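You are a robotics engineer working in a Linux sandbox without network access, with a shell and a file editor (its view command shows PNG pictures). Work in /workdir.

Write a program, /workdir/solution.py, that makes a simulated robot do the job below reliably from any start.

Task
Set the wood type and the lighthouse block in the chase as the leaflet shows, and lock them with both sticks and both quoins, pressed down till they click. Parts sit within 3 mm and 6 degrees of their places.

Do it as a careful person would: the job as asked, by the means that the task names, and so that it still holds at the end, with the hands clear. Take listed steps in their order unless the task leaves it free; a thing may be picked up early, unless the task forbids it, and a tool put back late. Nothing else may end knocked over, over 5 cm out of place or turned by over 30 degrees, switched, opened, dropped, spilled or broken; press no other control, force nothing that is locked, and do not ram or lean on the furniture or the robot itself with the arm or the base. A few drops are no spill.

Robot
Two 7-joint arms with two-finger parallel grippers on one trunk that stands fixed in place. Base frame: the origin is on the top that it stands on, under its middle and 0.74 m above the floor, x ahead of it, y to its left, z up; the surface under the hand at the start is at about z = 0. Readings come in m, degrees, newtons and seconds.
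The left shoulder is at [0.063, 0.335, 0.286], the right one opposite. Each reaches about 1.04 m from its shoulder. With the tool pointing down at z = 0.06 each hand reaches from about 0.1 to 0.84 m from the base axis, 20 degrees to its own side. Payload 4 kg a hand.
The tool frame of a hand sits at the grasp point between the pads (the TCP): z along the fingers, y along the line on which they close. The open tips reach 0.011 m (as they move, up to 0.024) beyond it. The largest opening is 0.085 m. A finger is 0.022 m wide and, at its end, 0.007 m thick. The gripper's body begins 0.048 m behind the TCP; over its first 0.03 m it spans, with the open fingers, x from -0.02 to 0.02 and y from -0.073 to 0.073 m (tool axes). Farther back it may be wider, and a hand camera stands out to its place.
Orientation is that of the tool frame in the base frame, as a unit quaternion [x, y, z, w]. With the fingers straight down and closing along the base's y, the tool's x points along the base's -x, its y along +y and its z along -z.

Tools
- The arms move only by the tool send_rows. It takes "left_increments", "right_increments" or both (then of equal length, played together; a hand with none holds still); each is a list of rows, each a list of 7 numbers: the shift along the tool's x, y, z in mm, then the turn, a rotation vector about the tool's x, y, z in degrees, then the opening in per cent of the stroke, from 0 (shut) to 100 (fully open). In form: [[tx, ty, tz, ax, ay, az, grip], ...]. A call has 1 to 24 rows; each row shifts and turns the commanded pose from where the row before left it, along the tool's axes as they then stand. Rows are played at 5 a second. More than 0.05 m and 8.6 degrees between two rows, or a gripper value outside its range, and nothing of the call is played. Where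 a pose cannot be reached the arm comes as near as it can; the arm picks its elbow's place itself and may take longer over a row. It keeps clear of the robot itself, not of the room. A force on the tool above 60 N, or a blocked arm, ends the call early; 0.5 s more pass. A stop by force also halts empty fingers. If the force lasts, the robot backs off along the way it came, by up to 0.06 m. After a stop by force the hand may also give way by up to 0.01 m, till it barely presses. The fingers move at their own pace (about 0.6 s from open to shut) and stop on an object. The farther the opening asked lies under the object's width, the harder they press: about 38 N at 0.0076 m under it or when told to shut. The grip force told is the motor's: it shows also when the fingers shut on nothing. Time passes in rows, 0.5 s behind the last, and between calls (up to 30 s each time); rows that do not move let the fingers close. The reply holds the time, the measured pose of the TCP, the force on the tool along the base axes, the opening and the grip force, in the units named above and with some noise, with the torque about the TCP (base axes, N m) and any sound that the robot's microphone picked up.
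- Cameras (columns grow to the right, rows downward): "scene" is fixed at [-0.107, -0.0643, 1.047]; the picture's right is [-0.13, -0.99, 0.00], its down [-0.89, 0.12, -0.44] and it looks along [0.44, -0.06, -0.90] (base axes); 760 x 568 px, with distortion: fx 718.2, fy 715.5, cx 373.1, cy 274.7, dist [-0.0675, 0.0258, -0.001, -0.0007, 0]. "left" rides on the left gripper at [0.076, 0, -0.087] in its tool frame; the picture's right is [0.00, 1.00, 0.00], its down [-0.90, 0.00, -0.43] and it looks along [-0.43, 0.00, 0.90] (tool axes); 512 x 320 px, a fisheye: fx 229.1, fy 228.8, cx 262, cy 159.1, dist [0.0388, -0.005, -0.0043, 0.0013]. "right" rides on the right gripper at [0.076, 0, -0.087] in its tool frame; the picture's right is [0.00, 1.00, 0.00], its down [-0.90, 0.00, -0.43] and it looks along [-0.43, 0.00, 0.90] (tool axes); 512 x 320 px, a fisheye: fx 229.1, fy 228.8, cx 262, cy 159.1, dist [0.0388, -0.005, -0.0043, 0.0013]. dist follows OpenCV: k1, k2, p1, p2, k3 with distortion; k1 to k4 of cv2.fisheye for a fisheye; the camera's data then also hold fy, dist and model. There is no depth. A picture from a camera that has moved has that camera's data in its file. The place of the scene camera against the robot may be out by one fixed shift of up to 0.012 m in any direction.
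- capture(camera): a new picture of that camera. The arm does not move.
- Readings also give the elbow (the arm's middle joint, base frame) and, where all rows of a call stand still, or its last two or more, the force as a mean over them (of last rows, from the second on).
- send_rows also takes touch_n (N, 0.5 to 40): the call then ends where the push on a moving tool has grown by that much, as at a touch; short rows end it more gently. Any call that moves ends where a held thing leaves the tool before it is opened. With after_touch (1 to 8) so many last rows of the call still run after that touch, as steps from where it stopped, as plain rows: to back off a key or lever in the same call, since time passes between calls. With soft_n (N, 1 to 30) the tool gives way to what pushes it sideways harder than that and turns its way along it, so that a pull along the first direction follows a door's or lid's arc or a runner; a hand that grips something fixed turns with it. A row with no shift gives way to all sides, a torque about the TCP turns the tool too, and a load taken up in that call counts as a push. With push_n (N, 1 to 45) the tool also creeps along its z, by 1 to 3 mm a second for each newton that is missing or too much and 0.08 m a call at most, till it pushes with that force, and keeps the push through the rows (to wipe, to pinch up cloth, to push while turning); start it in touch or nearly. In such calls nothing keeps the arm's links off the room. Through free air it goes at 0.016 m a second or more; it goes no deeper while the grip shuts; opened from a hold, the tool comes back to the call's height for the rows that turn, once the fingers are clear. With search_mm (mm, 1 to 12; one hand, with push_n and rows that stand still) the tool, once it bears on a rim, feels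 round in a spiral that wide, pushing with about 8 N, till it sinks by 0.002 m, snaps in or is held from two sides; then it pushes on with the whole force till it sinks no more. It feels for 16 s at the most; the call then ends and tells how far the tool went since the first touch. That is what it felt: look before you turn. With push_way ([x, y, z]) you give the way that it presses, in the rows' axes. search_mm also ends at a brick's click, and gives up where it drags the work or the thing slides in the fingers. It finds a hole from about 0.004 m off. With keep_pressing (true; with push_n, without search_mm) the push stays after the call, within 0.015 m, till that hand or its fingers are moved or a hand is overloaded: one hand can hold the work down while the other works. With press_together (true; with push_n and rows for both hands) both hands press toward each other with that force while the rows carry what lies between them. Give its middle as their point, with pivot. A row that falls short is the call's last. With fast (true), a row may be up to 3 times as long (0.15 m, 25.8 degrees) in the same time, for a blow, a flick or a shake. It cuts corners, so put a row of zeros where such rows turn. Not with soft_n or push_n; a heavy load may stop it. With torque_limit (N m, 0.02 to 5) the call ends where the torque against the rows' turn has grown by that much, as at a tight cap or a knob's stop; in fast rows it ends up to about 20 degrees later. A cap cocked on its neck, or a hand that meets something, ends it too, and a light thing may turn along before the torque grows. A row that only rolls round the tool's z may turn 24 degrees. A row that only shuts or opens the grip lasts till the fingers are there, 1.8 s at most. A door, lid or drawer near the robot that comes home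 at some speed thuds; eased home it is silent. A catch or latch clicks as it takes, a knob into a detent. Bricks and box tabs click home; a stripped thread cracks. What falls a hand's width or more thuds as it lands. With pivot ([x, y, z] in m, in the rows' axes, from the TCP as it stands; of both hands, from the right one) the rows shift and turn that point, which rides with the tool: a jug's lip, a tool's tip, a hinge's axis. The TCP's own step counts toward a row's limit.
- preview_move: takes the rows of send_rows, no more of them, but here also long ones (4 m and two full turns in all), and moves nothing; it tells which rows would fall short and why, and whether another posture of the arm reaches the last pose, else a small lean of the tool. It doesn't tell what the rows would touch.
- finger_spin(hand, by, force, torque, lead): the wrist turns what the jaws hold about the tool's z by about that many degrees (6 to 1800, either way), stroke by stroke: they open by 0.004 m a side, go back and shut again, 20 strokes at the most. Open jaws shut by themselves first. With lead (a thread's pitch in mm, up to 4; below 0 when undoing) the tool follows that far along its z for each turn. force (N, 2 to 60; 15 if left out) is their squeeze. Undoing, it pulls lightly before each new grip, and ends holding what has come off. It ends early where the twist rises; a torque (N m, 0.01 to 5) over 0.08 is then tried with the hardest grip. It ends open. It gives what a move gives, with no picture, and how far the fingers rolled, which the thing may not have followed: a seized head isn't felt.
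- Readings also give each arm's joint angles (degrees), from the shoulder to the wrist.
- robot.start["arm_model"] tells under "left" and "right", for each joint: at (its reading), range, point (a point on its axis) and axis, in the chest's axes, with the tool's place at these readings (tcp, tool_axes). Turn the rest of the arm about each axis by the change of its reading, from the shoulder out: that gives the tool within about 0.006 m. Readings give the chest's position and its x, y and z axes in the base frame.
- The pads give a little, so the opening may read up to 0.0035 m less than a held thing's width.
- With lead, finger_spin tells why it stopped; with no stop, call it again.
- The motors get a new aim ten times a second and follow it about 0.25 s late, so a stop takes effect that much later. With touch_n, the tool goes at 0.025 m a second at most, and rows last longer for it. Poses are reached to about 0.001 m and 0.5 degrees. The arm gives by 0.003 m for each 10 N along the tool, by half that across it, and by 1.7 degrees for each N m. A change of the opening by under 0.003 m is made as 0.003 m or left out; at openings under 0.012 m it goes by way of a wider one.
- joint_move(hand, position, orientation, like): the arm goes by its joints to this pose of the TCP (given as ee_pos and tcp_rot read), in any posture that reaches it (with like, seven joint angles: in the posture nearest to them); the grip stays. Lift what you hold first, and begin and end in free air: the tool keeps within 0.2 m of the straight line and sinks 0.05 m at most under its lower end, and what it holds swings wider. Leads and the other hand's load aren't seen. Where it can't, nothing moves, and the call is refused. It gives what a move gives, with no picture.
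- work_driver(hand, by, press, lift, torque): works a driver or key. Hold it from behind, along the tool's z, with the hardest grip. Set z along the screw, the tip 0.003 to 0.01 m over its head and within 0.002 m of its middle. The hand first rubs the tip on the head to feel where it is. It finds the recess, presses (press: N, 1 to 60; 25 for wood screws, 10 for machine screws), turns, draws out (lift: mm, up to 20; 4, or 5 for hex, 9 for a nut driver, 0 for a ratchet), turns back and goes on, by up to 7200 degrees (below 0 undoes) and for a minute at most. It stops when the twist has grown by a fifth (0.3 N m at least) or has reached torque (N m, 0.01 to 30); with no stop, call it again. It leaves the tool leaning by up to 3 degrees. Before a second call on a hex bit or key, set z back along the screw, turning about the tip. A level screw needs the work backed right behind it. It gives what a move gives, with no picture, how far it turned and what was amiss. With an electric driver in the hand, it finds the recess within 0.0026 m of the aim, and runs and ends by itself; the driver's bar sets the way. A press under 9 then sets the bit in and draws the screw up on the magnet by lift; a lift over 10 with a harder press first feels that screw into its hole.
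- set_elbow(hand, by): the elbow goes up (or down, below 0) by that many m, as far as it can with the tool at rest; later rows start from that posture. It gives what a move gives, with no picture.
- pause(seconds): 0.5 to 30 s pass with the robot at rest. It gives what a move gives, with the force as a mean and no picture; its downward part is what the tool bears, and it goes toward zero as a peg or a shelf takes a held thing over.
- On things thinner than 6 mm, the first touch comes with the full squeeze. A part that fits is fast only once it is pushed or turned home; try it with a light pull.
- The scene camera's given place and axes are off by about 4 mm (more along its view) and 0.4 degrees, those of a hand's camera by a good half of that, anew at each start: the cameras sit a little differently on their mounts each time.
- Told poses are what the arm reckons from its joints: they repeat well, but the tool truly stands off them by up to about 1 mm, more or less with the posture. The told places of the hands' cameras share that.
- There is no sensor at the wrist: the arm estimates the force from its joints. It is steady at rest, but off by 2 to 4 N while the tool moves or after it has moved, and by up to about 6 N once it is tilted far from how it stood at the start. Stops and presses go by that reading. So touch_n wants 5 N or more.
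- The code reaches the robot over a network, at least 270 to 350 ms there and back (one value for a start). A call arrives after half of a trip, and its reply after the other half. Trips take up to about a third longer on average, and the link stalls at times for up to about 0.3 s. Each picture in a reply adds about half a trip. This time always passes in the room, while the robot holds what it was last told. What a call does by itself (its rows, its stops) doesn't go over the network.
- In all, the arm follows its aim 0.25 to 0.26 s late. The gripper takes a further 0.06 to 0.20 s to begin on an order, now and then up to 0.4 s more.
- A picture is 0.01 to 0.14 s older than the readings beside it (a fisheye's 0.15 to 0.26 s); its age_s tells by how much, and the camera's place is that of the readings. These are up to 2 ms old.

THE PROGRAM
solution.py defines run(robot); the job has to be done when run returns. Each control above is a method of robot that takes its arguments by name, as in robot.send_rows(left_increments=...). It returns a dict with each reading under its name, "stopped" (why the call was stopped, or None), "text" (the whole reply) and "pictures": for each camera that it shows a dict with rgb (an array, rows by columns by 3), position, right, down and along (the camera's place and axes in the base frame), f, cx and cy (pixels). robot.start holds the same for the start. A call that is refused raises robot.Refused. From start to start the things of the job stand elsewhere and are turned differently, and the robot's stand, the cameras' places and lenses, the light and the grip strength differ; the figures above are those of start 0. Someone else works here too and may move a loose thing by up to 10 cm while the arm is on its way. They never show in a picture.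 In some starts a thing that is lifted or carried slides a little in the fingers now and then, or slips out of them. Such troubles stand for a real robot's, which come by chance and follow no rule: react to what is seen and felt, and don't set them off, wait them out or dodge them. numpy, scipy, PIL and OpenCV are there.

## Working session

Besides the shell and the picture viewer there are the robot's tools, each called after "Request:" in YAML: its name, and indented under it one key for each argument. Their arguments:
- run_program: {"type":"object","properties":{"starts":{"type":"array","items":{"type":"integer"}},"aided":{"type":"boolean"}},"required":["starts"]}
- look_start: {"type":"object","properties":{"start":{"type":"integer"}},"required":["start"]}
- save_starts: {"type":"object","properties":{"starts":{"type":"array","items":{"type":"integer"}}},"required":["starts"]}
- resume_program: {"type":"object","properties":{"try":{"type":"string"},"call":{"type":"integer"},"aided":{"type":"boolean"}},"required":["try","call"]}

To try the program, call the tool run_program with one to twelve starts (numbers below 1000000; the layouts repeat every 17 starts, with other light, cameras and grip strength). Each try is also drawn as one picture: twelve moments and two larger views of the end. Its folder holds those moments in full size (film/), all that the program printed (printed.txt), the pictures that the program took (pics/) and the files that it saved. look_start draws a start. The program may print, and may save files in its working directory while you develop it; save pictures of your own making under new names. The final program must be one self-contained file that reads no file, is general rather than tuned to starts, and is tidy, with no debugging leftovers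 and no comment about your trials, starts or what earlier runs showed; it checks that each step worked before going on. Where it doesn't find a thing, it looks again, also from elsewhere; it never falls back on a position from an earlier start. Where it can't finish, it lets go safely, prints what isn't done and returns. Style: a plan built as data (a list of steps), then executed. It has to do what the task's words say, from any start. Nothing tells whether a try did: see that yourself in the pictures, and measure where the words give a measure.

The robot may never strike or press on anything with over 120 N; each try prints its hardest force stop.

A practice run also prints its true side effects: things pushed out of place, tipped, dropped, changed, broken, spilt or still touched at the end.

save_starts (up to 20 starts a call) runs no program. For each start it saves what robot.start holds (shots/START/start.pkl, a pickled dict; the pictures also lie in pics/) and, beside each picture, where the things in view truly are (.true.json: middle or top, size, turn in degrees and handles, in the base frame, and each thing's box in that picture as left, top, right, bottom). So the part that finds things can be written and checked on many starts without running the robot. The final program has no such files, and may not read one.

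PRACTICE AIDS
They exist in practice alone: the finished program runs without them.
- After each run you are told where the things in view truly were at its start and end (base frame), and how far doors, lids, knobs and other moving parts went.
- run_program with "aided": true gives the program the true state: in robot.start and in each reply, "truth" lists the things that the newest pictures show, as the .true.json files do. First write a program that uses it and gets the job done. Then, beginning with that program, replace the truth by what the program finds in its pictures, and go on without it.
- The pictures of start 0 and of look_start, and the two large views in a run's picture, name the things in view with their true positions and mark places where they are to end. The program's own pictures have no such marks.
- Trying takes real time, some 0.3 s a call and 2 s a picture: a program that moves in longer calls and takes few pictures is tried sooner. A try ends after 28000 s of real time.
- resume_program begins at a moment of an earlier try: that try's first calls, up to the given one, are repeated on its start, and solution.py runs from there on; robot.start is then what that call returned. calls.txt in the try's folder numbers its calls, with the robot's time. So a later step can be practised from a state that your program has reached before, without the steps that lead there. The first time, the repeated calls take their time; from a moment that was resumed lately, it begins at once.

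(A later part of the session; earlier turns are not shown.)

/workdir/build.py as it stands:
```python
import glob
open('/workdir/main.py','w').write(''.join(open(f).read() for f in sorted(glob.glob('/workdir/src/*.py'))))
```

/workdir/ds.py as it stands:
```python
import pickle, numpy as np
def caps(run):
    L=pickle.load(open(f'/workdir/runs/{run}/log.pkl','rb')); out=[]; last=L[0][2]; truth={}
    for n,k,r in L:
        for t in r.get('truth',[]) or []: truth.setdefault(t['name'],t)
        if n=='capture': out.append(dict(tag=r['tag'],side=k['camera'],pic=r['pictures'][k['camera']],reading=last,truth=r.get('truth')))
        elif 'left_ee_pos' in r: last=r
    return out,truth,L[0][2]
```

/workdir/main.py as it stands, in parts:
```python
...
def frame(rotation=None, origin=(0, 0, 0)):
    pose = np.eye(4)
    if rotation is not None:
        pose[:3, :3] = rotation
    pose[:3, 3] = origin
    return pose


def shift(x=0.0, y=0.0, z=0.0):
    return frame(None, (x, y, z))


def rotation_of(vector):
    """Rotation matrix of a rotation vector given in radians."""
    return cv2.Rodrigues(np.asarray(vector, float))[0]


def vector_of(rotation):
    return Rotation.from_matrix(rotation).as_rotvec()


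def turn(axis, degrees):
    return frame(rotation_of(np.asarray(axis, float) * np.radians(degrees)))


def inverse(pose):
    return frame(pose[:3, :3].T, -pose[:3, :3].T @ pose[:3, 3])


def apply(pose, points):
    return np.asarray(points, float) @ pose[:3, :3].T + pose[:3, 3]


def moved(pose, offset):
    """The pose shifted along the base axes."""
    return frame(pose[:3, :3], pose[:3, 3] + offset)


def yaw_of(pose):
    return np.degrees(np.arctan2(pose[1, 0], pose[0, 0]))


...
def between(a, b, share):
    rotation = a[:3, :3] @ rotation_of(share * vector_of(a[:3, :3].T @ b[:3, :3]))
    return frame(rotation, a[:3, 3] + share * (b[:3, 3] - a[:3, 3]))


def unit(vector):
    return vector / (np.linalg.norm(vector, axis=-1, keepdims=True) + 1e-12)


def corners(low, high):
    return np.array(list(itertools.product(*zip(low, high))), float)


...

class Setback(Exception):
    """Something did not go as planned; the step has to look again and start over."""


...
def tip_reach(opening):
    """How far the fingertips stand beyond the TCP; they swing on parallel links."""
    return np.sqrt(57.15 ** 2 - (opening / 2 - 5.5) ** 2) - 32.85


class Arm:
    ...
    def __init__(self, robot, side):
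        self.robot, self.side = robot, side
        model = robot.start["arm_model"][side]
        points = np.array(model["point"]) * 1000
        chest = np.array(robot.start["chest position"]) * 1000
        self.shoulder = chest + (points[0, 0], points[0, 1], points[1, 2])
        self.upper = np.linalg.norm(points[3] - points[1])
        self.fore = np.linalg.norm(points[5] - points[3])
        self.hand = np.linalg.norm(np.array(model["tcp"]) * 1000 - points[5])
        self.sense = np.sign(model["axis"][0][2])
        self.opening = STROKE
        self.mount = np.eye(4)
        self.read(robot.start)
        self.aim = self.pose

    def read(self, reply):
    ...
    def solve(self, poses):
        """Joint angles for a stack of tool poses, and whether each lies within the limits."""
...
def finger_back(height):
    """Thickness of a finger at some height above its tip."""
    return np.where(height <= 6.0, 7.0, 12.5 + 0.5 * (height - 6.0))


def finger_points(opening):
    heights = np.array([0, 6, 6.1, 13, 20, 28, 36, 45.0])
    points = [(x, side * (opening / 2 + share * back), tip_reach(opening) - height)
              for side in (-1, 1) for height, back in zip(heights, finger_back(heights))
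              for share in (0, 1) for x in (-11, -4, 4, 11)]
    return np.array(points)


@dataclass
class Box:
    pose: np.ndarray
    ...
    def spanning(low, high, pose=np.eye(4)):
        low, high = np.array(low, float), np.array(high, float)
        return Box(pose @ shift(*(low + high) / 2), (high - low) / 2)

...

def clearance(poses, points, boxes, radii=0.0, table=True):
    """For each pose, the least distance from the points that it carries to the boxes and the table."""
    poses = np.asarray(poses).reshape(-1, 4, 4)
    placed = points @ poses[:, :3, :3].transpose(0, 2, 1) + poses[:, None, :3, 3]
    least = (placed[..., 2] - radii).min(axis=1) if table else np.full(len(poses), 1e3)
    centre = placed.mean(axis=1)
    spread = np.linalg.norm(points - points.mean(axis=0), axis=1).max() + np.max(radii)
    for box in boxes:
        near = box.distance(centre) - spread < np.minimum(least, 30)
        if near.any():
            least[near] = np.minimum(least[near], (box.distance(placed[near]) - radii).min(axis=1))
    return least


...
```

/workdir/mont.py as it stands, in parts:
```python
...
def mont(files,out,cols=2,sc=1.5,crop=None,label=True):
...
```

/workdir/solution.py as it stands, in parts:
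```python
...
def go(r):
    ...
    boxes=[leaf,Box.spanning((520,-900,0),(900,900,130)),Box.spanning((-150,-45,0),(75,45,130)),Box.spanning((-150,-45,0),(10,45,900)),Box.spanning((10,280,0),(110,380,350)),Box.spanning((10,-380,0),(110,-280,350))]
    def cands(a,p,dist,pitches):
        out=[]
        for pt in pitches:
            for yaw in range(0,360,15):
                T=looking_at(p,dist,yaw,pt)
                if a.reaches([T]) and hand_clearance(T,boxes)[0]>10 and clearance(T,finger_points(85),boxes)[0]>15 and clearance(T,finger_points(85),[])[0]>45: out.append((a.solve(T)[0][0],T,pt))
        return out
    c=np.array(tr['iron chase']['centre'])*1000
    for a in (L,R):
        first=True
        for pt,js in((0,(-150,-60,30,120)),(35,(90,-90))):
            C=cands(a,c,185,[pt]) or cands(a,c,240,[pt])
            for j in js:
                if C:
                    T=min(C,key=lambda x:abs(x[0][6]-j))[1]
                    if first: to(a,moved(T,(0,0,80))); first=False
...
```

```bash
cd /workdir; cat > src/c_view.py <<'E'


# ---------------------------------------------------------------------------------------------
# Pictures and model fitting
# ---------------------------------------------------------------------------------------------

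class View:
    """A picture of a hand camera, with the camera's pose and the part hidden by the gripper."""

    def __init__(self, picture, camera):
        self.camera = camera
        self.told = told_pose(picture)
        self.focal = np.array([picture["f"], picture["fy"]])
        self.centre = np.array([picture["cx"], picture["cy"]])
        self.bend = np.array(picture["dist"])
        self.rgb = cv2.GaussianBlur(picture["rgb"].astype(np.float32), (0, 0), 0.6)
        self.free = np.ones(self.rgb.shape[:2], np.uint8)

    @property
    def pose(self):
        return self.told @ self.camera.mount

    @property
    def tool(self):
        return self.told @ inverse(self.camera.rig)

    def project(self, points):
        pose = self.pose
        local = (points - pose[:3, 3]) @ pose[:3, :3]
        off_axis = np.hypot(local[..., 0], local[..., 1]) + 1e-9
        angle = np.minimum(np.arctan2(off_axis, local[..., 2]), 1.6)
        square, k = angle ** 2, self.bend
        radius = angle * (1 + square * (k[0] + square * (k[1] + square * (k[2] + square * k[3]))))
        return local[..., :2] * (radius / off_axis)[..., None] * self.focal + self.centre

    def hide_gripper(self, opening):
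        rows, columns = np.indices(self.free.shape)
        self.free[:] = np.hypot(columns - self.centre[0], rows - self.centre[1]) < 258
        half, tip = opening / 2, tip_reach(opening)
        solids = [corners((-38, -40, -90), (38, 40, -72)), corners((-18, -24, -75), (18, 24, -50))]
        for side in (-1, 1):
            knuckle = np.r_[corners((-17, half - 1, tip - 55), (17, half + 33, tip - 39)),
                            corners((-21, 4, -85), (21, 70, -72))]
            solids += [solid * (1, side, 1) for solid in (
                corners((-11, half, tip - 40), (11, half + 7, tip)),
                corners((-8, half, tip - 42), (8, half + 13, tip - 6)), knuckle)]
        covered = np.zeros_like(self.free)
        for solid in solids:
            outline = self.project(apply(self.tool, solid)).round().astype(np.int32)
            cv2.fillConvexPoly(covered, cv2.convexHull(outline), 1)
        self.free[cv2.dilate(covered, np.ones((5, 5), np.uint8)) > 0] = 0
        self.free[[0, -1]] = self.free[:, [0, -1]] = 0

    def sample(self, image, pixels):
        flat = pixels.reshape(-1, 2).astype(np.float32)
        padded = np.pad(flat, ((0, -len(flat) % 512), (0, 0))).reshape(-1, 512, 2)
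        values = cv2.remap(image, padded, None, cv2.INTER_LINEAR) if len(flat) else image[:0]
        values = values.reshape(-1, *image.shape[2:])[:len(flat)]
        return values.reshape(*pixels.shape[:-1], *image.shape[2:])

    def sees(self, points, boxes=()):
        """Which points are in the picture and neither behind the gripper nor behind a box."""
        seen = self.sample(self.free, self.project(points)) > 0
        for box in boxes:
            seen &= ~box.blocks(self.pose[:3, 3], points)
        return seen


def told_pose(picture):
    left, _, right = np.linalg.svd(np.array([picture[key] for key in ("right", "down", "along")]).T)
    return frame(left @ right, np.array(picture["position"]) * 1000)


class Camera:
    """How a hand camera sits on its tool: as told (rig) and the correction found for it (mount)."""

    def __init__(self, tool, picture):
        self.rig = inverse(tool) @ told_pose(picture)
        self.mount = np.eye(4)
        self.readings = 1

    def refine_rig(self, tool, picture):
        self.readings += 1
        self.rig = between(self.rig, inverse(tool) @ told_pose(picture), 1 / self.readings)


@dataclass
class Edges:
    """Points along a model's edges, with the edge's direction and the normals of its two faces."""
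    points: np.ndarray
    along: np.ndarray
    faces: np.ndarray
    inked: np.ndarray

    def __add__(self, other):
        return Edges(*(np.concatenate([a, b]) for a, b in zip(vars(self).values(), vars(other).values())))


def line_edges(lines, spacing, inked=False):
    """Edges from (start, end, first face normal, second face normal) tuples."""
    rows = []
    for start, end, first, second in lines:
        start, end = np.array(start, float), np.array(end, float)
        count = max(1, round(np.linalg.norm(end - start) / spacing))
        rows += [(start + (k + 0.5) / count * (end - start), unit(end - start), (first, second), inked)
                 for k in range(count)]
    return Edges(*(np.array(column) for column in zip(*rows)))


def ring_lines(ring, height, lid=Z):
    """The level edges of a prism whose outline runs with the material on its left."""
    return [((*a, height), (*b, height), lid, unit(np.array([b[1] - a[1], a[0] - b[0], 0.0])))
            for a, b in zip(ring, [*ring[1:], ring[0]])]


def rectangle(left, bottom, right, top):
    return [(left, bottom), (right, bottom), (right, top), (left, top)]


def box_lines(low, high):
    ring = rectangle(*low[:2], *high[:2])
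    top, foot = ring_lines(ring, high[2]), ring_lines(ring, low[2], -Z)
    return top + foot + [(foot[k][0], top[k][0], top[k - 1][3], top[k][3]) for k in range(4)]


@dataclass
class Matches:
    """Model points, how a shift of each moves it across its edge in the picture, and the misfit."""
    points: np.ndarray
    slopes: np.ndarray
    misfit: np.ndarray
    weight: np.ndarray
    index: np.ndarray


def match(edges, pose, view, reach, boxes=()):
    """Search across each visible model edge for the colour step that belongs to it."""
    points = apply(pose, edges.points)
    sight = unit(view.pose[:3, 3] - points)
    facing = np.einsum("nkj,nj->nk", edges.faces @ pose[:3, :3].T, sight)
    index = np.nonzero(facing.max(axis=1) > 0.12)[0]
    index = index[view.sees(points[index], boxes)]
    points, facing, inked = points[index], facing[index], edges.inked[index]
    pixels = view.project(points)
    steps = view.project(points[:, None] + 0.1 * np.eye(3)) * 10 - pixels[:, None] * 10
    tangent = np.einsum("nj,njk->nk", edges.along[index] @ pose[:3, :3].T, steps)
    length = np.linalg.norm(tangent, axis=1)
    tangent = unit(tangent)
    normal = tangent[:, ::-1] * (-1, 1)
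    offsets = np.arange(-reach - 1.5, reach + 1.6, 0.5)
    grid = (pixels[:, None, None] + offsets[:, None, None] * normal[:, None, None]
            + np.array([-0.8, 0.8])[:, None] * tangent[:, None, None])
    profile = view.sample(view.rgb, grid).mean(axis=2)
    open_view = view.sample(view.free, grid[:, :, 0]) > 0
    rise = profile[:, 3:] - profile[:, :-3]
    level = profile.mean(axis=(1, 2))[:, None] + 25
    strength = np.sqrt((rise ** 2).mean(axis=2) + 4 * rise.var(axis=2)) / level
    warmth = (profile[..., 0] - profile[..., 2]) / (profile.sum(axis=2) + 30)
    warming = warmth[:, 3:] - warmth[:, :-3]
    strength *= np.where(inked[:, None], np.clip(warming / 0.03, 0, 1), 1)
    strength *= open_view[:, 3:] & open_view[:, :-3]
    places = (offsets[3:] + offsets[:-3]) / 2
    before, middle, after = strength[:, :-2], strength[:, 1:-1], strength[:, 2:]
    peaks = (middle >= before) & (middle > after)
    merit = peaks * middle / (middle + 0.1) * np.exp(-0.5 * (places[1:-1] / (0.8 * reach)) ** 2)
    best = np.arange(len(index)), merit.argmax(axis=1)
    curve = np.minimum(before[best] - 2 * middle[best] + after[best], -1e-6)
    misfit = places[1:-1][best[1]] + np.clip(0.25 * (before[best] - after[best]) / curve, -0.3, 0.3)
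    weight = peaks[best] * middle[best] ** 2 / (middle[best] ** 2 + 0.06 ** 2)
    grazing = (facing.min(axis=1) > 0) & (facing.min(axis=1) < 0.15)
    weight *= np.where(grazing, 0.3, 1) * np.clip(length / 1.2, 0.1, 1)
    return Matches(points, np.einsum("njk,nk->nj", steps, normal), misfit, weight, index)


def twist_rows(found, about):
    """How the misfits change with a shift and a turn (in degrees) in the axes of a frame."""
    slopes = found.slopes @ about[:3, :3]
    arms = (found.points - about[:3, 3]) @ about[:3, :3]
    return np.c_[slopes, np.radians(np.cross(arms, slopes))]


def twisted(twist):
    return frame(rotation_of(np.radians(twist[3:])), twist[:3])


def robust_solve(rows, misfit, weight, sigma, drift, scale):
    """Least squares that discounts outliers and holds the total change (drift) near zero."""
    change = np.zeros(rows.shape[1])
    stiffness = 1 / np.square(sigma)
    for _ in range(3):
        trust = weight / (1 + ((misfit - rows @ change) / scale) ** 2) ** 2 / scale ** 2
        change = np.linalg.solve(rows.T @ (rows * trust[:, None]) + np.diag(stiffness),
                                 rows.T @ (trust * misfit) - stiffness * drift)
    return change


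FREE = (6, 6, 3, 6, 6, 10)
LEVEL = (6, 6, 0.02, 0.02, 0.02, 10)


def fit(edges, pose, views, sigma=FREE, reaches=(5, 4, 3, 2, 2), boxes=(), solids=(), axes=np.eye(3)):
    """Move a model till its edges lie on those in the pictures; sigma says how far it may go."""
    drift = np.zeros(6)
    for reach in reaches:
        about = frame(axes, pose[:3, 3])
        hiding = [*boxes, *(Box(pose @ solid.pose, solid.half) for solid in solids)]
        found = [match(edges, pose, view, reach, hiding) for view in views]
        change = robust_solve(np.concatenate([twist_rows(one, about) for one in found]),
                              np.concatenate([one.misfit for one in found]),
                              np.concatenate([one.weight for one in found]),
                              sigma, drift, 0.6 * reach)
        drift += change
        pose = about @ twisted(change) @ inverse(about) @ pose
    return pose


def edge_support(edges, pose, views, boxes=()):
    """The share of the visible model edges that the pictures show, and how many were visible."""
    found = [match(edges, pose, view, 2, boxes) for view in views]
    support = np.concatenate([np.minimum(1, one.weight * 1.5) / (1 + (one.misfit / 0.9) ** 4)
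                              for one in found])
    return support.sum() / (len(support) + 1), len(support)


def calibrate(camera, edges, pose, views, solids):
    """Find the camera's true seat together with the level pose of a model seen from all sides."""
    sigma = np.array([8, 8, 1.0, 0.05, 0.05, 10, 3, 3, 3, 0.5, 0.5, 0.5])
    drift = np.zeros(12)
    for reach in (7, 6, 5, 4, 3, 2, 2, 2):
        about = frame(None, pose[:3, 3])
        hiding = [Box(pose @ solid.pose, solid.half) for solid in solids]
        found = [match(edges, pose, view, reach, hiding) for view in views]
        rows = [np.c_[twist_rows(one, about), -twist_rows(one, view.pose)]
                for one, view in zip(found, views)]
        change = robust_solve(np.concatenate(rows), np.concatenate([one.misfit for one in found]),
                              np.concatenate([one.weight for one in found]) / 20,
                              sigma, drift, 0.6 * reach)
        drift += change
        pose = about @ twisted(change[:6]) @ inverse(about) @ pose
        camera.mount = camera.mount @ twisted(change[6:])
    return pose
E
python3 - <<'E'
s=open('src/e_room.py').read()
i=s.index('@dataclass\nclass Box'); j=s.index('def clearance')
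box=s[i:j].rstrip('\n')+'''

    def blocks(self, eye, points):
        """Whether the box stands between the eye and each point."""
        start = (eye - self.pose[:3, 3]) @ self.pose[:3, :3]
        way = (points - eye) @ self.pose[:3, :3] + 1e-9
        near, far = (-self.half - start) / way, (self.half - start) / way
        enter, leave = np.minimum(near, far).max(axis=-1), np.maximum(near, far).min(axis=-1)
        return (enter < leave) & (leave > 0) & (enter < 1 - 1.0 / np.linalg.norm(way, axis=-1))


'''
s=s[:i]+s[j:]
s=s.replace("return np.where(height <= 6.0, 7.0, 12.5 + 0.5 * (height - 6.0))","return np.interp(height, (6.0, 6.1, 38.0, 45.0), (7.0, 12.5, 12.5, 32.0))").replace("[0, 6, 6.1, 13, 20, 28, 36, 45.0]","[0, 6, 6.1, 14, 22, 30, 38, 45.0]")
open('src/e_room.py','w').write(s)
g=open('src/a_geom.py').read()
g=g.replace('class Setback',box+'class Setback')
open('src/a_geom.py','w').write(g)
E
cat > dv.py <<'E'
from main import *
from ds import caps
import glob
np.set_printoptions(precision=2,suppress=True,linewidth=170)
RUNS=[r[14:] for r in sorted(glob.glob('/workdir/runs/00[56]*'))]
def rpose(r,h): return frame(Rotation.from_quat(r[h+'_tcp_rot']).as_matrix(),np.array(r[h+'_ee_pos'])*1000)
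def loadrun(run):
    c,t,s=caps(run); cams={h:Camera(rpose(s,h),s['pictures'][h]) for h in('left','right')}; V=[]
    for x in c:
        if x['side']=='scene': continue
        v=View(x['pic'],cams[x['side']]); v.hide_gripper(x['reading'][x['side']+'_grip_width']*1000); v.tag=x['tag']; v.side=x['side']; v.raw=x['pic']['rgb']; v.truth={q['name']:q for q in x['truth'] or []}; V.append(v)
    return V,t,cams
def tpose(t): return shift(*np.array(t['centre'])*1000)@turn(Z,t['yaw'])
def draw(v,items,sc=3,crop=None,mask=False):
    im=cv2.resize(v.raw[...,::-1],None,fx=sc,fy=sc,interpolation=cv2.INTER_CUBIC).copy()
    if mask:
        m=cv2.resize(v.free,None,fx=sc,fy=sc,interpolation=0); im[m==0]=im[m==0]//2+np.array([0,0,70],np.uint8)
    for e,T,bx in items:
        f=match(e,T,v,2,bx)
        for p,w,m in zip(v.project(f.points),f.weight,f.misfit):
            cv2.circle(im,tuple(((p+.5)*sc*16-8).round().astype(int)),14,(0,255,0) if w>.4 and abs(m)<.9 else (255,0,255),-1,cv2.LINE_AA,4)
    if crop is not None:
        c,r=crop; c=(v.project(np.array(c))*sc).astype(int); r=int(r*sc); im=cv2.copyMakeBorder(im,r*3,r*3,r*3,r*3,0); c=np.clip(c,-2*r,np.array(im.shape[1::-1])-4*r)+3*r; im=im[c[1]-r:c[1]+r,c[0]-r:c[0]+r]
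    return im
E
python3 build.py; cat > t_chase.py <<'E'
from dv import *; import mont
def model(P):
    l,r,b,t,nl,nr,nb,ql,qh,qr,ox,oy=P
    ring=[(l,t),(r,t),(r,qh),(qr,qh),(qr,ql),(r,ql),(r,b),(nr,b),(nr,nb),(nl,nb),(nl,b),(l,b)]
    lines=ring_lines(ring,20)+[(a,b_,n,n) for a,b_,_,n in ring_lines(ring,6)]+ring_lines(rectangle(-ox,-oy,ox,oy),20)
    sol=[Box.spanning((x0,y0,0),(x1,y1,20)) for x0,y0,x1,y1 in[(-ox,-oy,l,oy),(-ox,t,ox,oy),(qr,-oy,ox,oy),(-ox,-oy,ox,nb),(r,qh,ox,oy),(r,-oy,ox,ql),(nr,-oy,ox,b),(-ox,-oy,nl,b)]]
    return line_edges(lines,4),sol,lines
P=[-89,77,-45,57.5,-41,16,-59.5,-7,34,91,103,71.5]
e,sol,lines=model(P)
lid=np.concatenate([[i]*len(line_edges([l],4).points) for i,l in enumerate(lines)])
acc=[[] for l in lines]
for run in RUNS:
    V,t,cams=loadrun(run)
    for h in cams:
        vs=[v for v in V if v.side==h and v.tag=='chase']
        if not vs: continue
        T0=moved(tpose(t['iron chase']),(0,0,-10)); T=calibrate(cams[h],e,T0,vs,sol)
        bx=[Box(T@s.pose,s.half) for s in sol]
        per=np.array([fit(e,T,[v],(6,6,3,.02,.02,10),(2,2,2),solids=sol)[:3,3]-T[:3,3] for v in vs])
        print(run,h,len(vs),T[:3,3]-T0[:3,3],'%.2f'%(yaw_of(T)-yaw_of(T0)),cams[h].mount[:3,3],np.degrees(vector_of(cams[h].mount[:3,:3])),'sup %.2f'%edge_support(e,T,vs,bx)[0],per.std(0))
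        for v in vs:
            Tv=fit(e,T,[v],LEVEL,(2,2),solids=sol); f=match(e,Tv,v,3,bx)
            n=e.faces[f.index,1]@Tv[:3,:3].T; k=(f.slopes*n).sum(1); fac=(unit(v.pose[:3,3]-f.points)*n).sum(1)
            for i,m,w,kk,fa in zip(f.index,f.misfit,f.weight,k,fac):
                if w>.5 and abs(kk)>.5: acc[lid[i]].append((m/kk,fa))
for l,a in zip(lines,acc):
    a=np.array(a).reshape(-1,2); print(np.array(l[0]),np.array(l[1]),l[3][:2],len(a),'away %.2f facing %.2f'%(np.median(a[a[:,1]<-.05,0]) if (a[:,1]<-.05).any() else 9,np.median(a[a[:,1]>.2,0]) if (a[:,1]>.2).any() else 9))
mont.mont([draw(v,[(e,T,bx)],1.5,mask=True) for v in vs[:4]],'v/a.png',2,1)
E
time python3 t_chase.py
```

```text
005_start0 left 6 [-0.89 -0.75 -0.22] -0.18 [ 0.93  0.59 -2.44] [-0.1   0.02  0.11] sup 0.78 [0.22 0.2  0.36]
005_start0 right 6 [-0.44 -0.52  0.18] -0.19 [ 1.35  0.57 -3.82] [-0.17 -0.01 -0.  ] sup 0.81 [0.19 0.09 0.17]
005_start5 left 6 [ 0.11  0.48 -0.21] 0.06 [-0.28  0.51 -3.15] [-0.06  0.01  0.03] sup 0.76 [0.11 0.24 0.21]
005_start7 left 6 [ 0.34 -1.26 -0.29] 0.54 [ 1.58 -0.51 -1.07] [-0.04  0.27 -0.01] sup 0.80 [0.12 0.16 0.41]
005_start7 right 6 [ 0.61 -0.72  0.75] 0.44 [-0.56  0.15  5.3 ] [-0.18  0.05 -0.04] sup 0.74 [0.2  0.16 0.23]
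006_start18 left 6 [-1.64 -1.13 -0.58] -0.31 [ 1.03  1.73 -4.51] [ 0.11  0.13 -0.07] sup 0.73 [0.36 0.29 0.26]
006_start18 right 6 [-0.67 -0.2   0.63] -0.31 [ 0.55 -0.38 -1.36] [ 0.12 -0.03  0.04] sup 0.78 [0.12 0.26 0.2 ]
006_start20 left 6 [ 0.14 -0.56  0.08] -0.34 [ 1.9  -0.39  2.12] [-0.03  0.05 -0.05] sup 0.71 [0.34 0.14 0.4 ]
006_start20 right 6 [1.15 0.38 0.71] -0.47 [ 0.25  0.44 -0.06] [0.03 0.17 0.16] sup 0.77 [0.34 0.3  0.36]
006_start21 left 6 [ 0.01 -0.46 -0.08] -0.04 [0.04 1.29 0.42] [-0.15 -0.01  0.01] sup 0.74 [0.19 0.21 0.33]
006_start21 right 6 [-1.03  0.2   0.27] 0.17 [0.32 0.75 0.38] [-0.01  0.01  0.13] sup 0.74 [0.38 0.29 0.5 ]
006_start26 left 6 [-0.66 -1.1   0.01] -0.06 [-0.9   0.32 -3.34] [ 0.13 -0.13  0.02] sup 0.79 [0.23 0.09 0.29]
006_start26 right 6 [-0.42 -1.01  0.66] 0.08 [-0.57  0.91 -0.19] [-0.27  0.01  0.  ] sup 0.75 [0.26 0.25 0.38]
006_start29 left 6 [-1.14  0.16  0.37] -0.33 [ 1.61 -0.82 -0.05] [-0.02  0.24  0.  ] sup 0.81 [0.16 0.22 0.36]
006_start29 right 6 [ 1.16  0.4  -0.06] -0.33 [1.63 0.21 6.79] [-0.12 -0.03 -0.02] sup 0.76 [0.3  0.26 0.41]
006_start32 left 6 [-0.27  0.97  0.07] -0.53 [-0.07  1.05  0.96] [-0.09 -0.02  0.05] sup 0.74 [0.19 0.28 0.25]
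006_start32 right 6 [-0.42  0.31  0.63] -0.26 [0.68 0.94 1.42] [-0.01  0.03 -0.05] sup 0.84 [0.22 0.13 0.31]
006_start33 left 6 [-1.03 -0.68  0.24] 0.22 [-1.22 -1.95  1.84] [-0.11 -0.12 -0.14] sup 0.76 [0.49 0.18 0.18]
006_start33 right 6 [-0.45 -0.44  0.66] 0.30 [ 1.05 -1.49 -0.41] [0.09 0.18 0.15] sup 0.66 [0.41 0.66 0.31]
[-89.   57.5  20. ] [77.  57.5 20. ] [ 0. -1.] 3152 away 9.00 facing 0.06
[77.  57.5 20. ] [77 34 20] [-1.  0.] 608 away 9.00 facing 0.34
[77 34 20] [91 34 20] [ 0. -1.] 339 away -0.15 facing 0.45
[91 34 20] [91 -7 20] [-1.  0.] 963 away 9.00 facing 0.08
[91 -7 20] [77 -7 20] [0. 1.] 313 away -0.15 facing 0.22
[77 -7 20] [ 77 -45  20] [-1.  0.] 1051 away 9.00 facing 0.27
[ 77 -45  20] [ 16 -45  20] [0. 1.] 1273 away -0.48 facing -0.30
[ 16 -45  20] [ 16.  -59.5  20. ] [-1.  0.] 342 away 0.50 facing 0.57
[ 16.  -59.5  20. ] [-41.  -59.5  20. ] [0. 1.] 1214 away 0.02 facing -0.12
[-41.  -59.5  20. ] [-41 -45  20] [1. 0.] 370 away -0.38 facing -0.29
[-41 -45  20] [-89 -45  20] [0. 1.] 976 away -0.55 facing -0.28
[-89 -45  20] [-89.   57.5  20. ] [1. 0.] 2420 away 9.00 facing 0.31
[-89.   57.5   6. ] [77.  57.5  6. ] [ 0. -1.] 2925 away 9.00 facing -0.44
[77.  57.5  6. ] [77 34  6] [-1.  0.] 559 away 9.00 facing -0.22
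[77 34  6] [91 34  6] [ 0. -1.] 196 away 9.00 facing -0.06
[91 34  6] [91 -7  6] [-1.  0.] 896 away 9.00 facing -0.52
[91 -7  6] [77 -7  6] [0. 1.] 118 away 9.00 facing 0.04
[77 -7  6] [ 77 -45   6] [-1.  0.] 969 away 9.00 facing -0.25
[ 77 -45   6] [ 16 -45   6] [0. 1.] 971 away 9.00 facing -0.61
[ 16 -45   6] [ 16.  -59.5   6. ] [-1.  0.] 171 away 9.00 facing 0.17
[ 16.  -59.5   6. ] [-41.  -59.5   6. ] [0. 1.] 1059 away 9.00 facing -0.47
[-41.  -59.5   6. ] [-41 -45   6] [1. 0.] 242 away 9.00 facing -0.76
[-41 -45   6] [-89 -45   6] [0. 1.] 729 away 9.00 facing -0.60
[-89 -45   6] [-89.   57.5   6. ] [1. 0.] 2425 away 9.00 facing -0.21
[-103.   -71.5   20. ] [103.  -71.5  20. ] [ 0. -1.] 4270 away -0.36 facing 9.00
[103.  -71.5  20. ] [103.   71.5  20. ] [1. 0.] 2373 away -0.32 facing 9.00
[103.   71.5  20. ] [-103.    71.5   20. ] [0. 1.] 4387 away -0.02 facing 9.00
[-103.    71.5   20. ] [-103.   -71.5   20. ] [-1.  0.] 2417 away -0.28 facing 9.00
real	0m12.082s
user	0m11.051s
sys	0m0.750s
```

View /workdir/v/a.png

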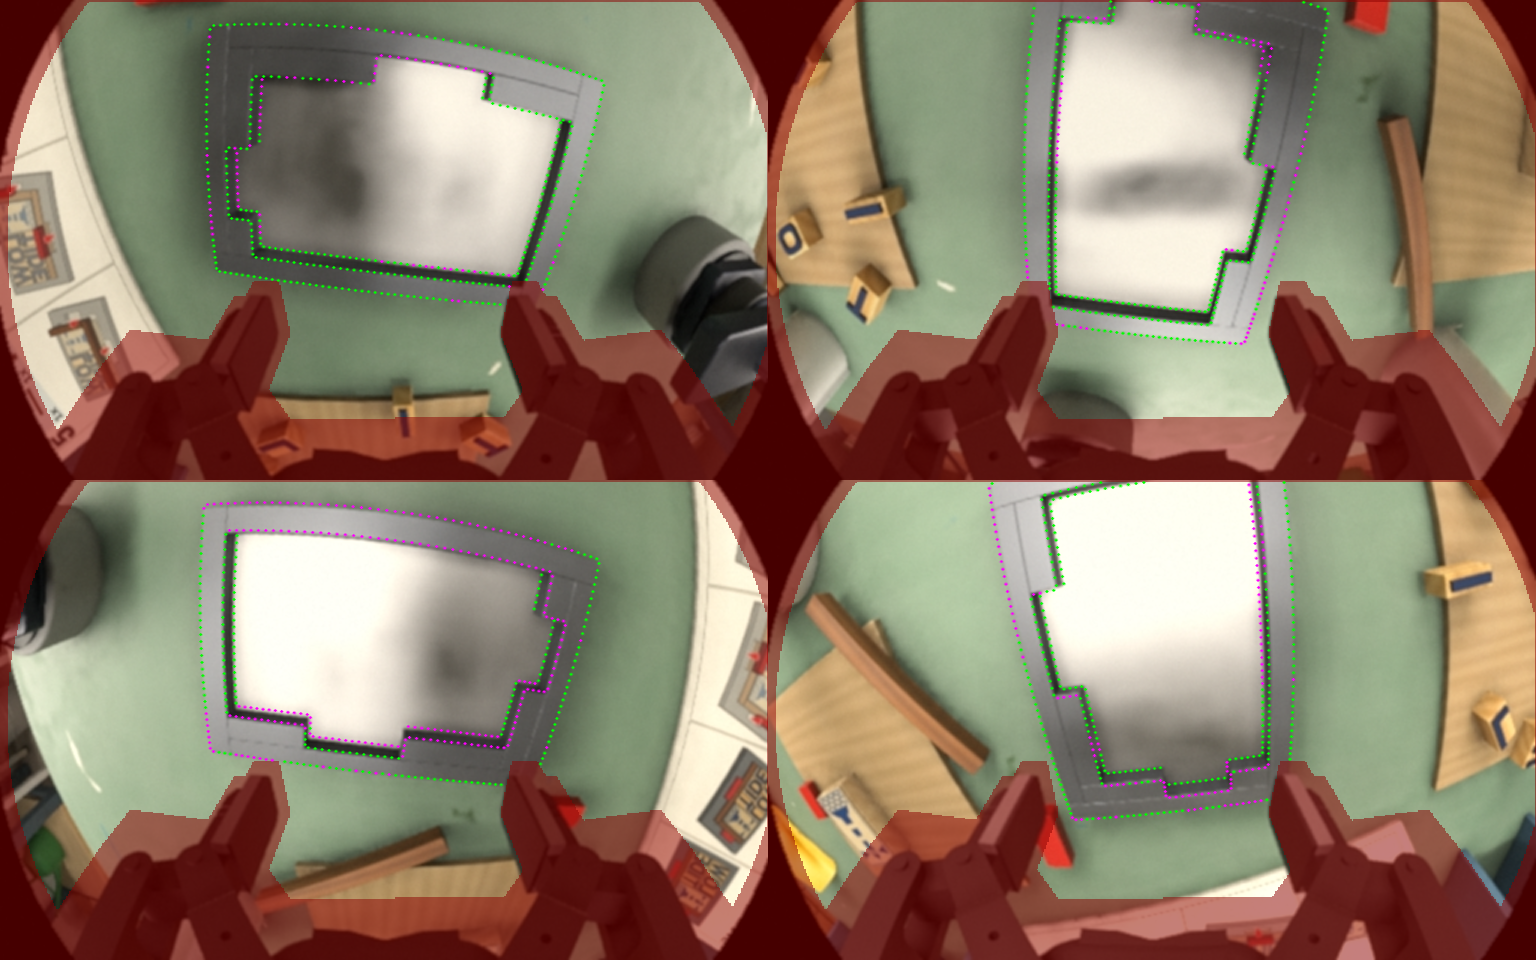

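```bash
cd /workdir && ls
```

```text
__pycache__
build.py
cam.py
devlib.py
ds.py
dv.py
kin.py
last.sh
main.py
mont.py
pics
rec.py
runs
shots
solution.py
src
start0
t_chase.py
truth.py
v
```

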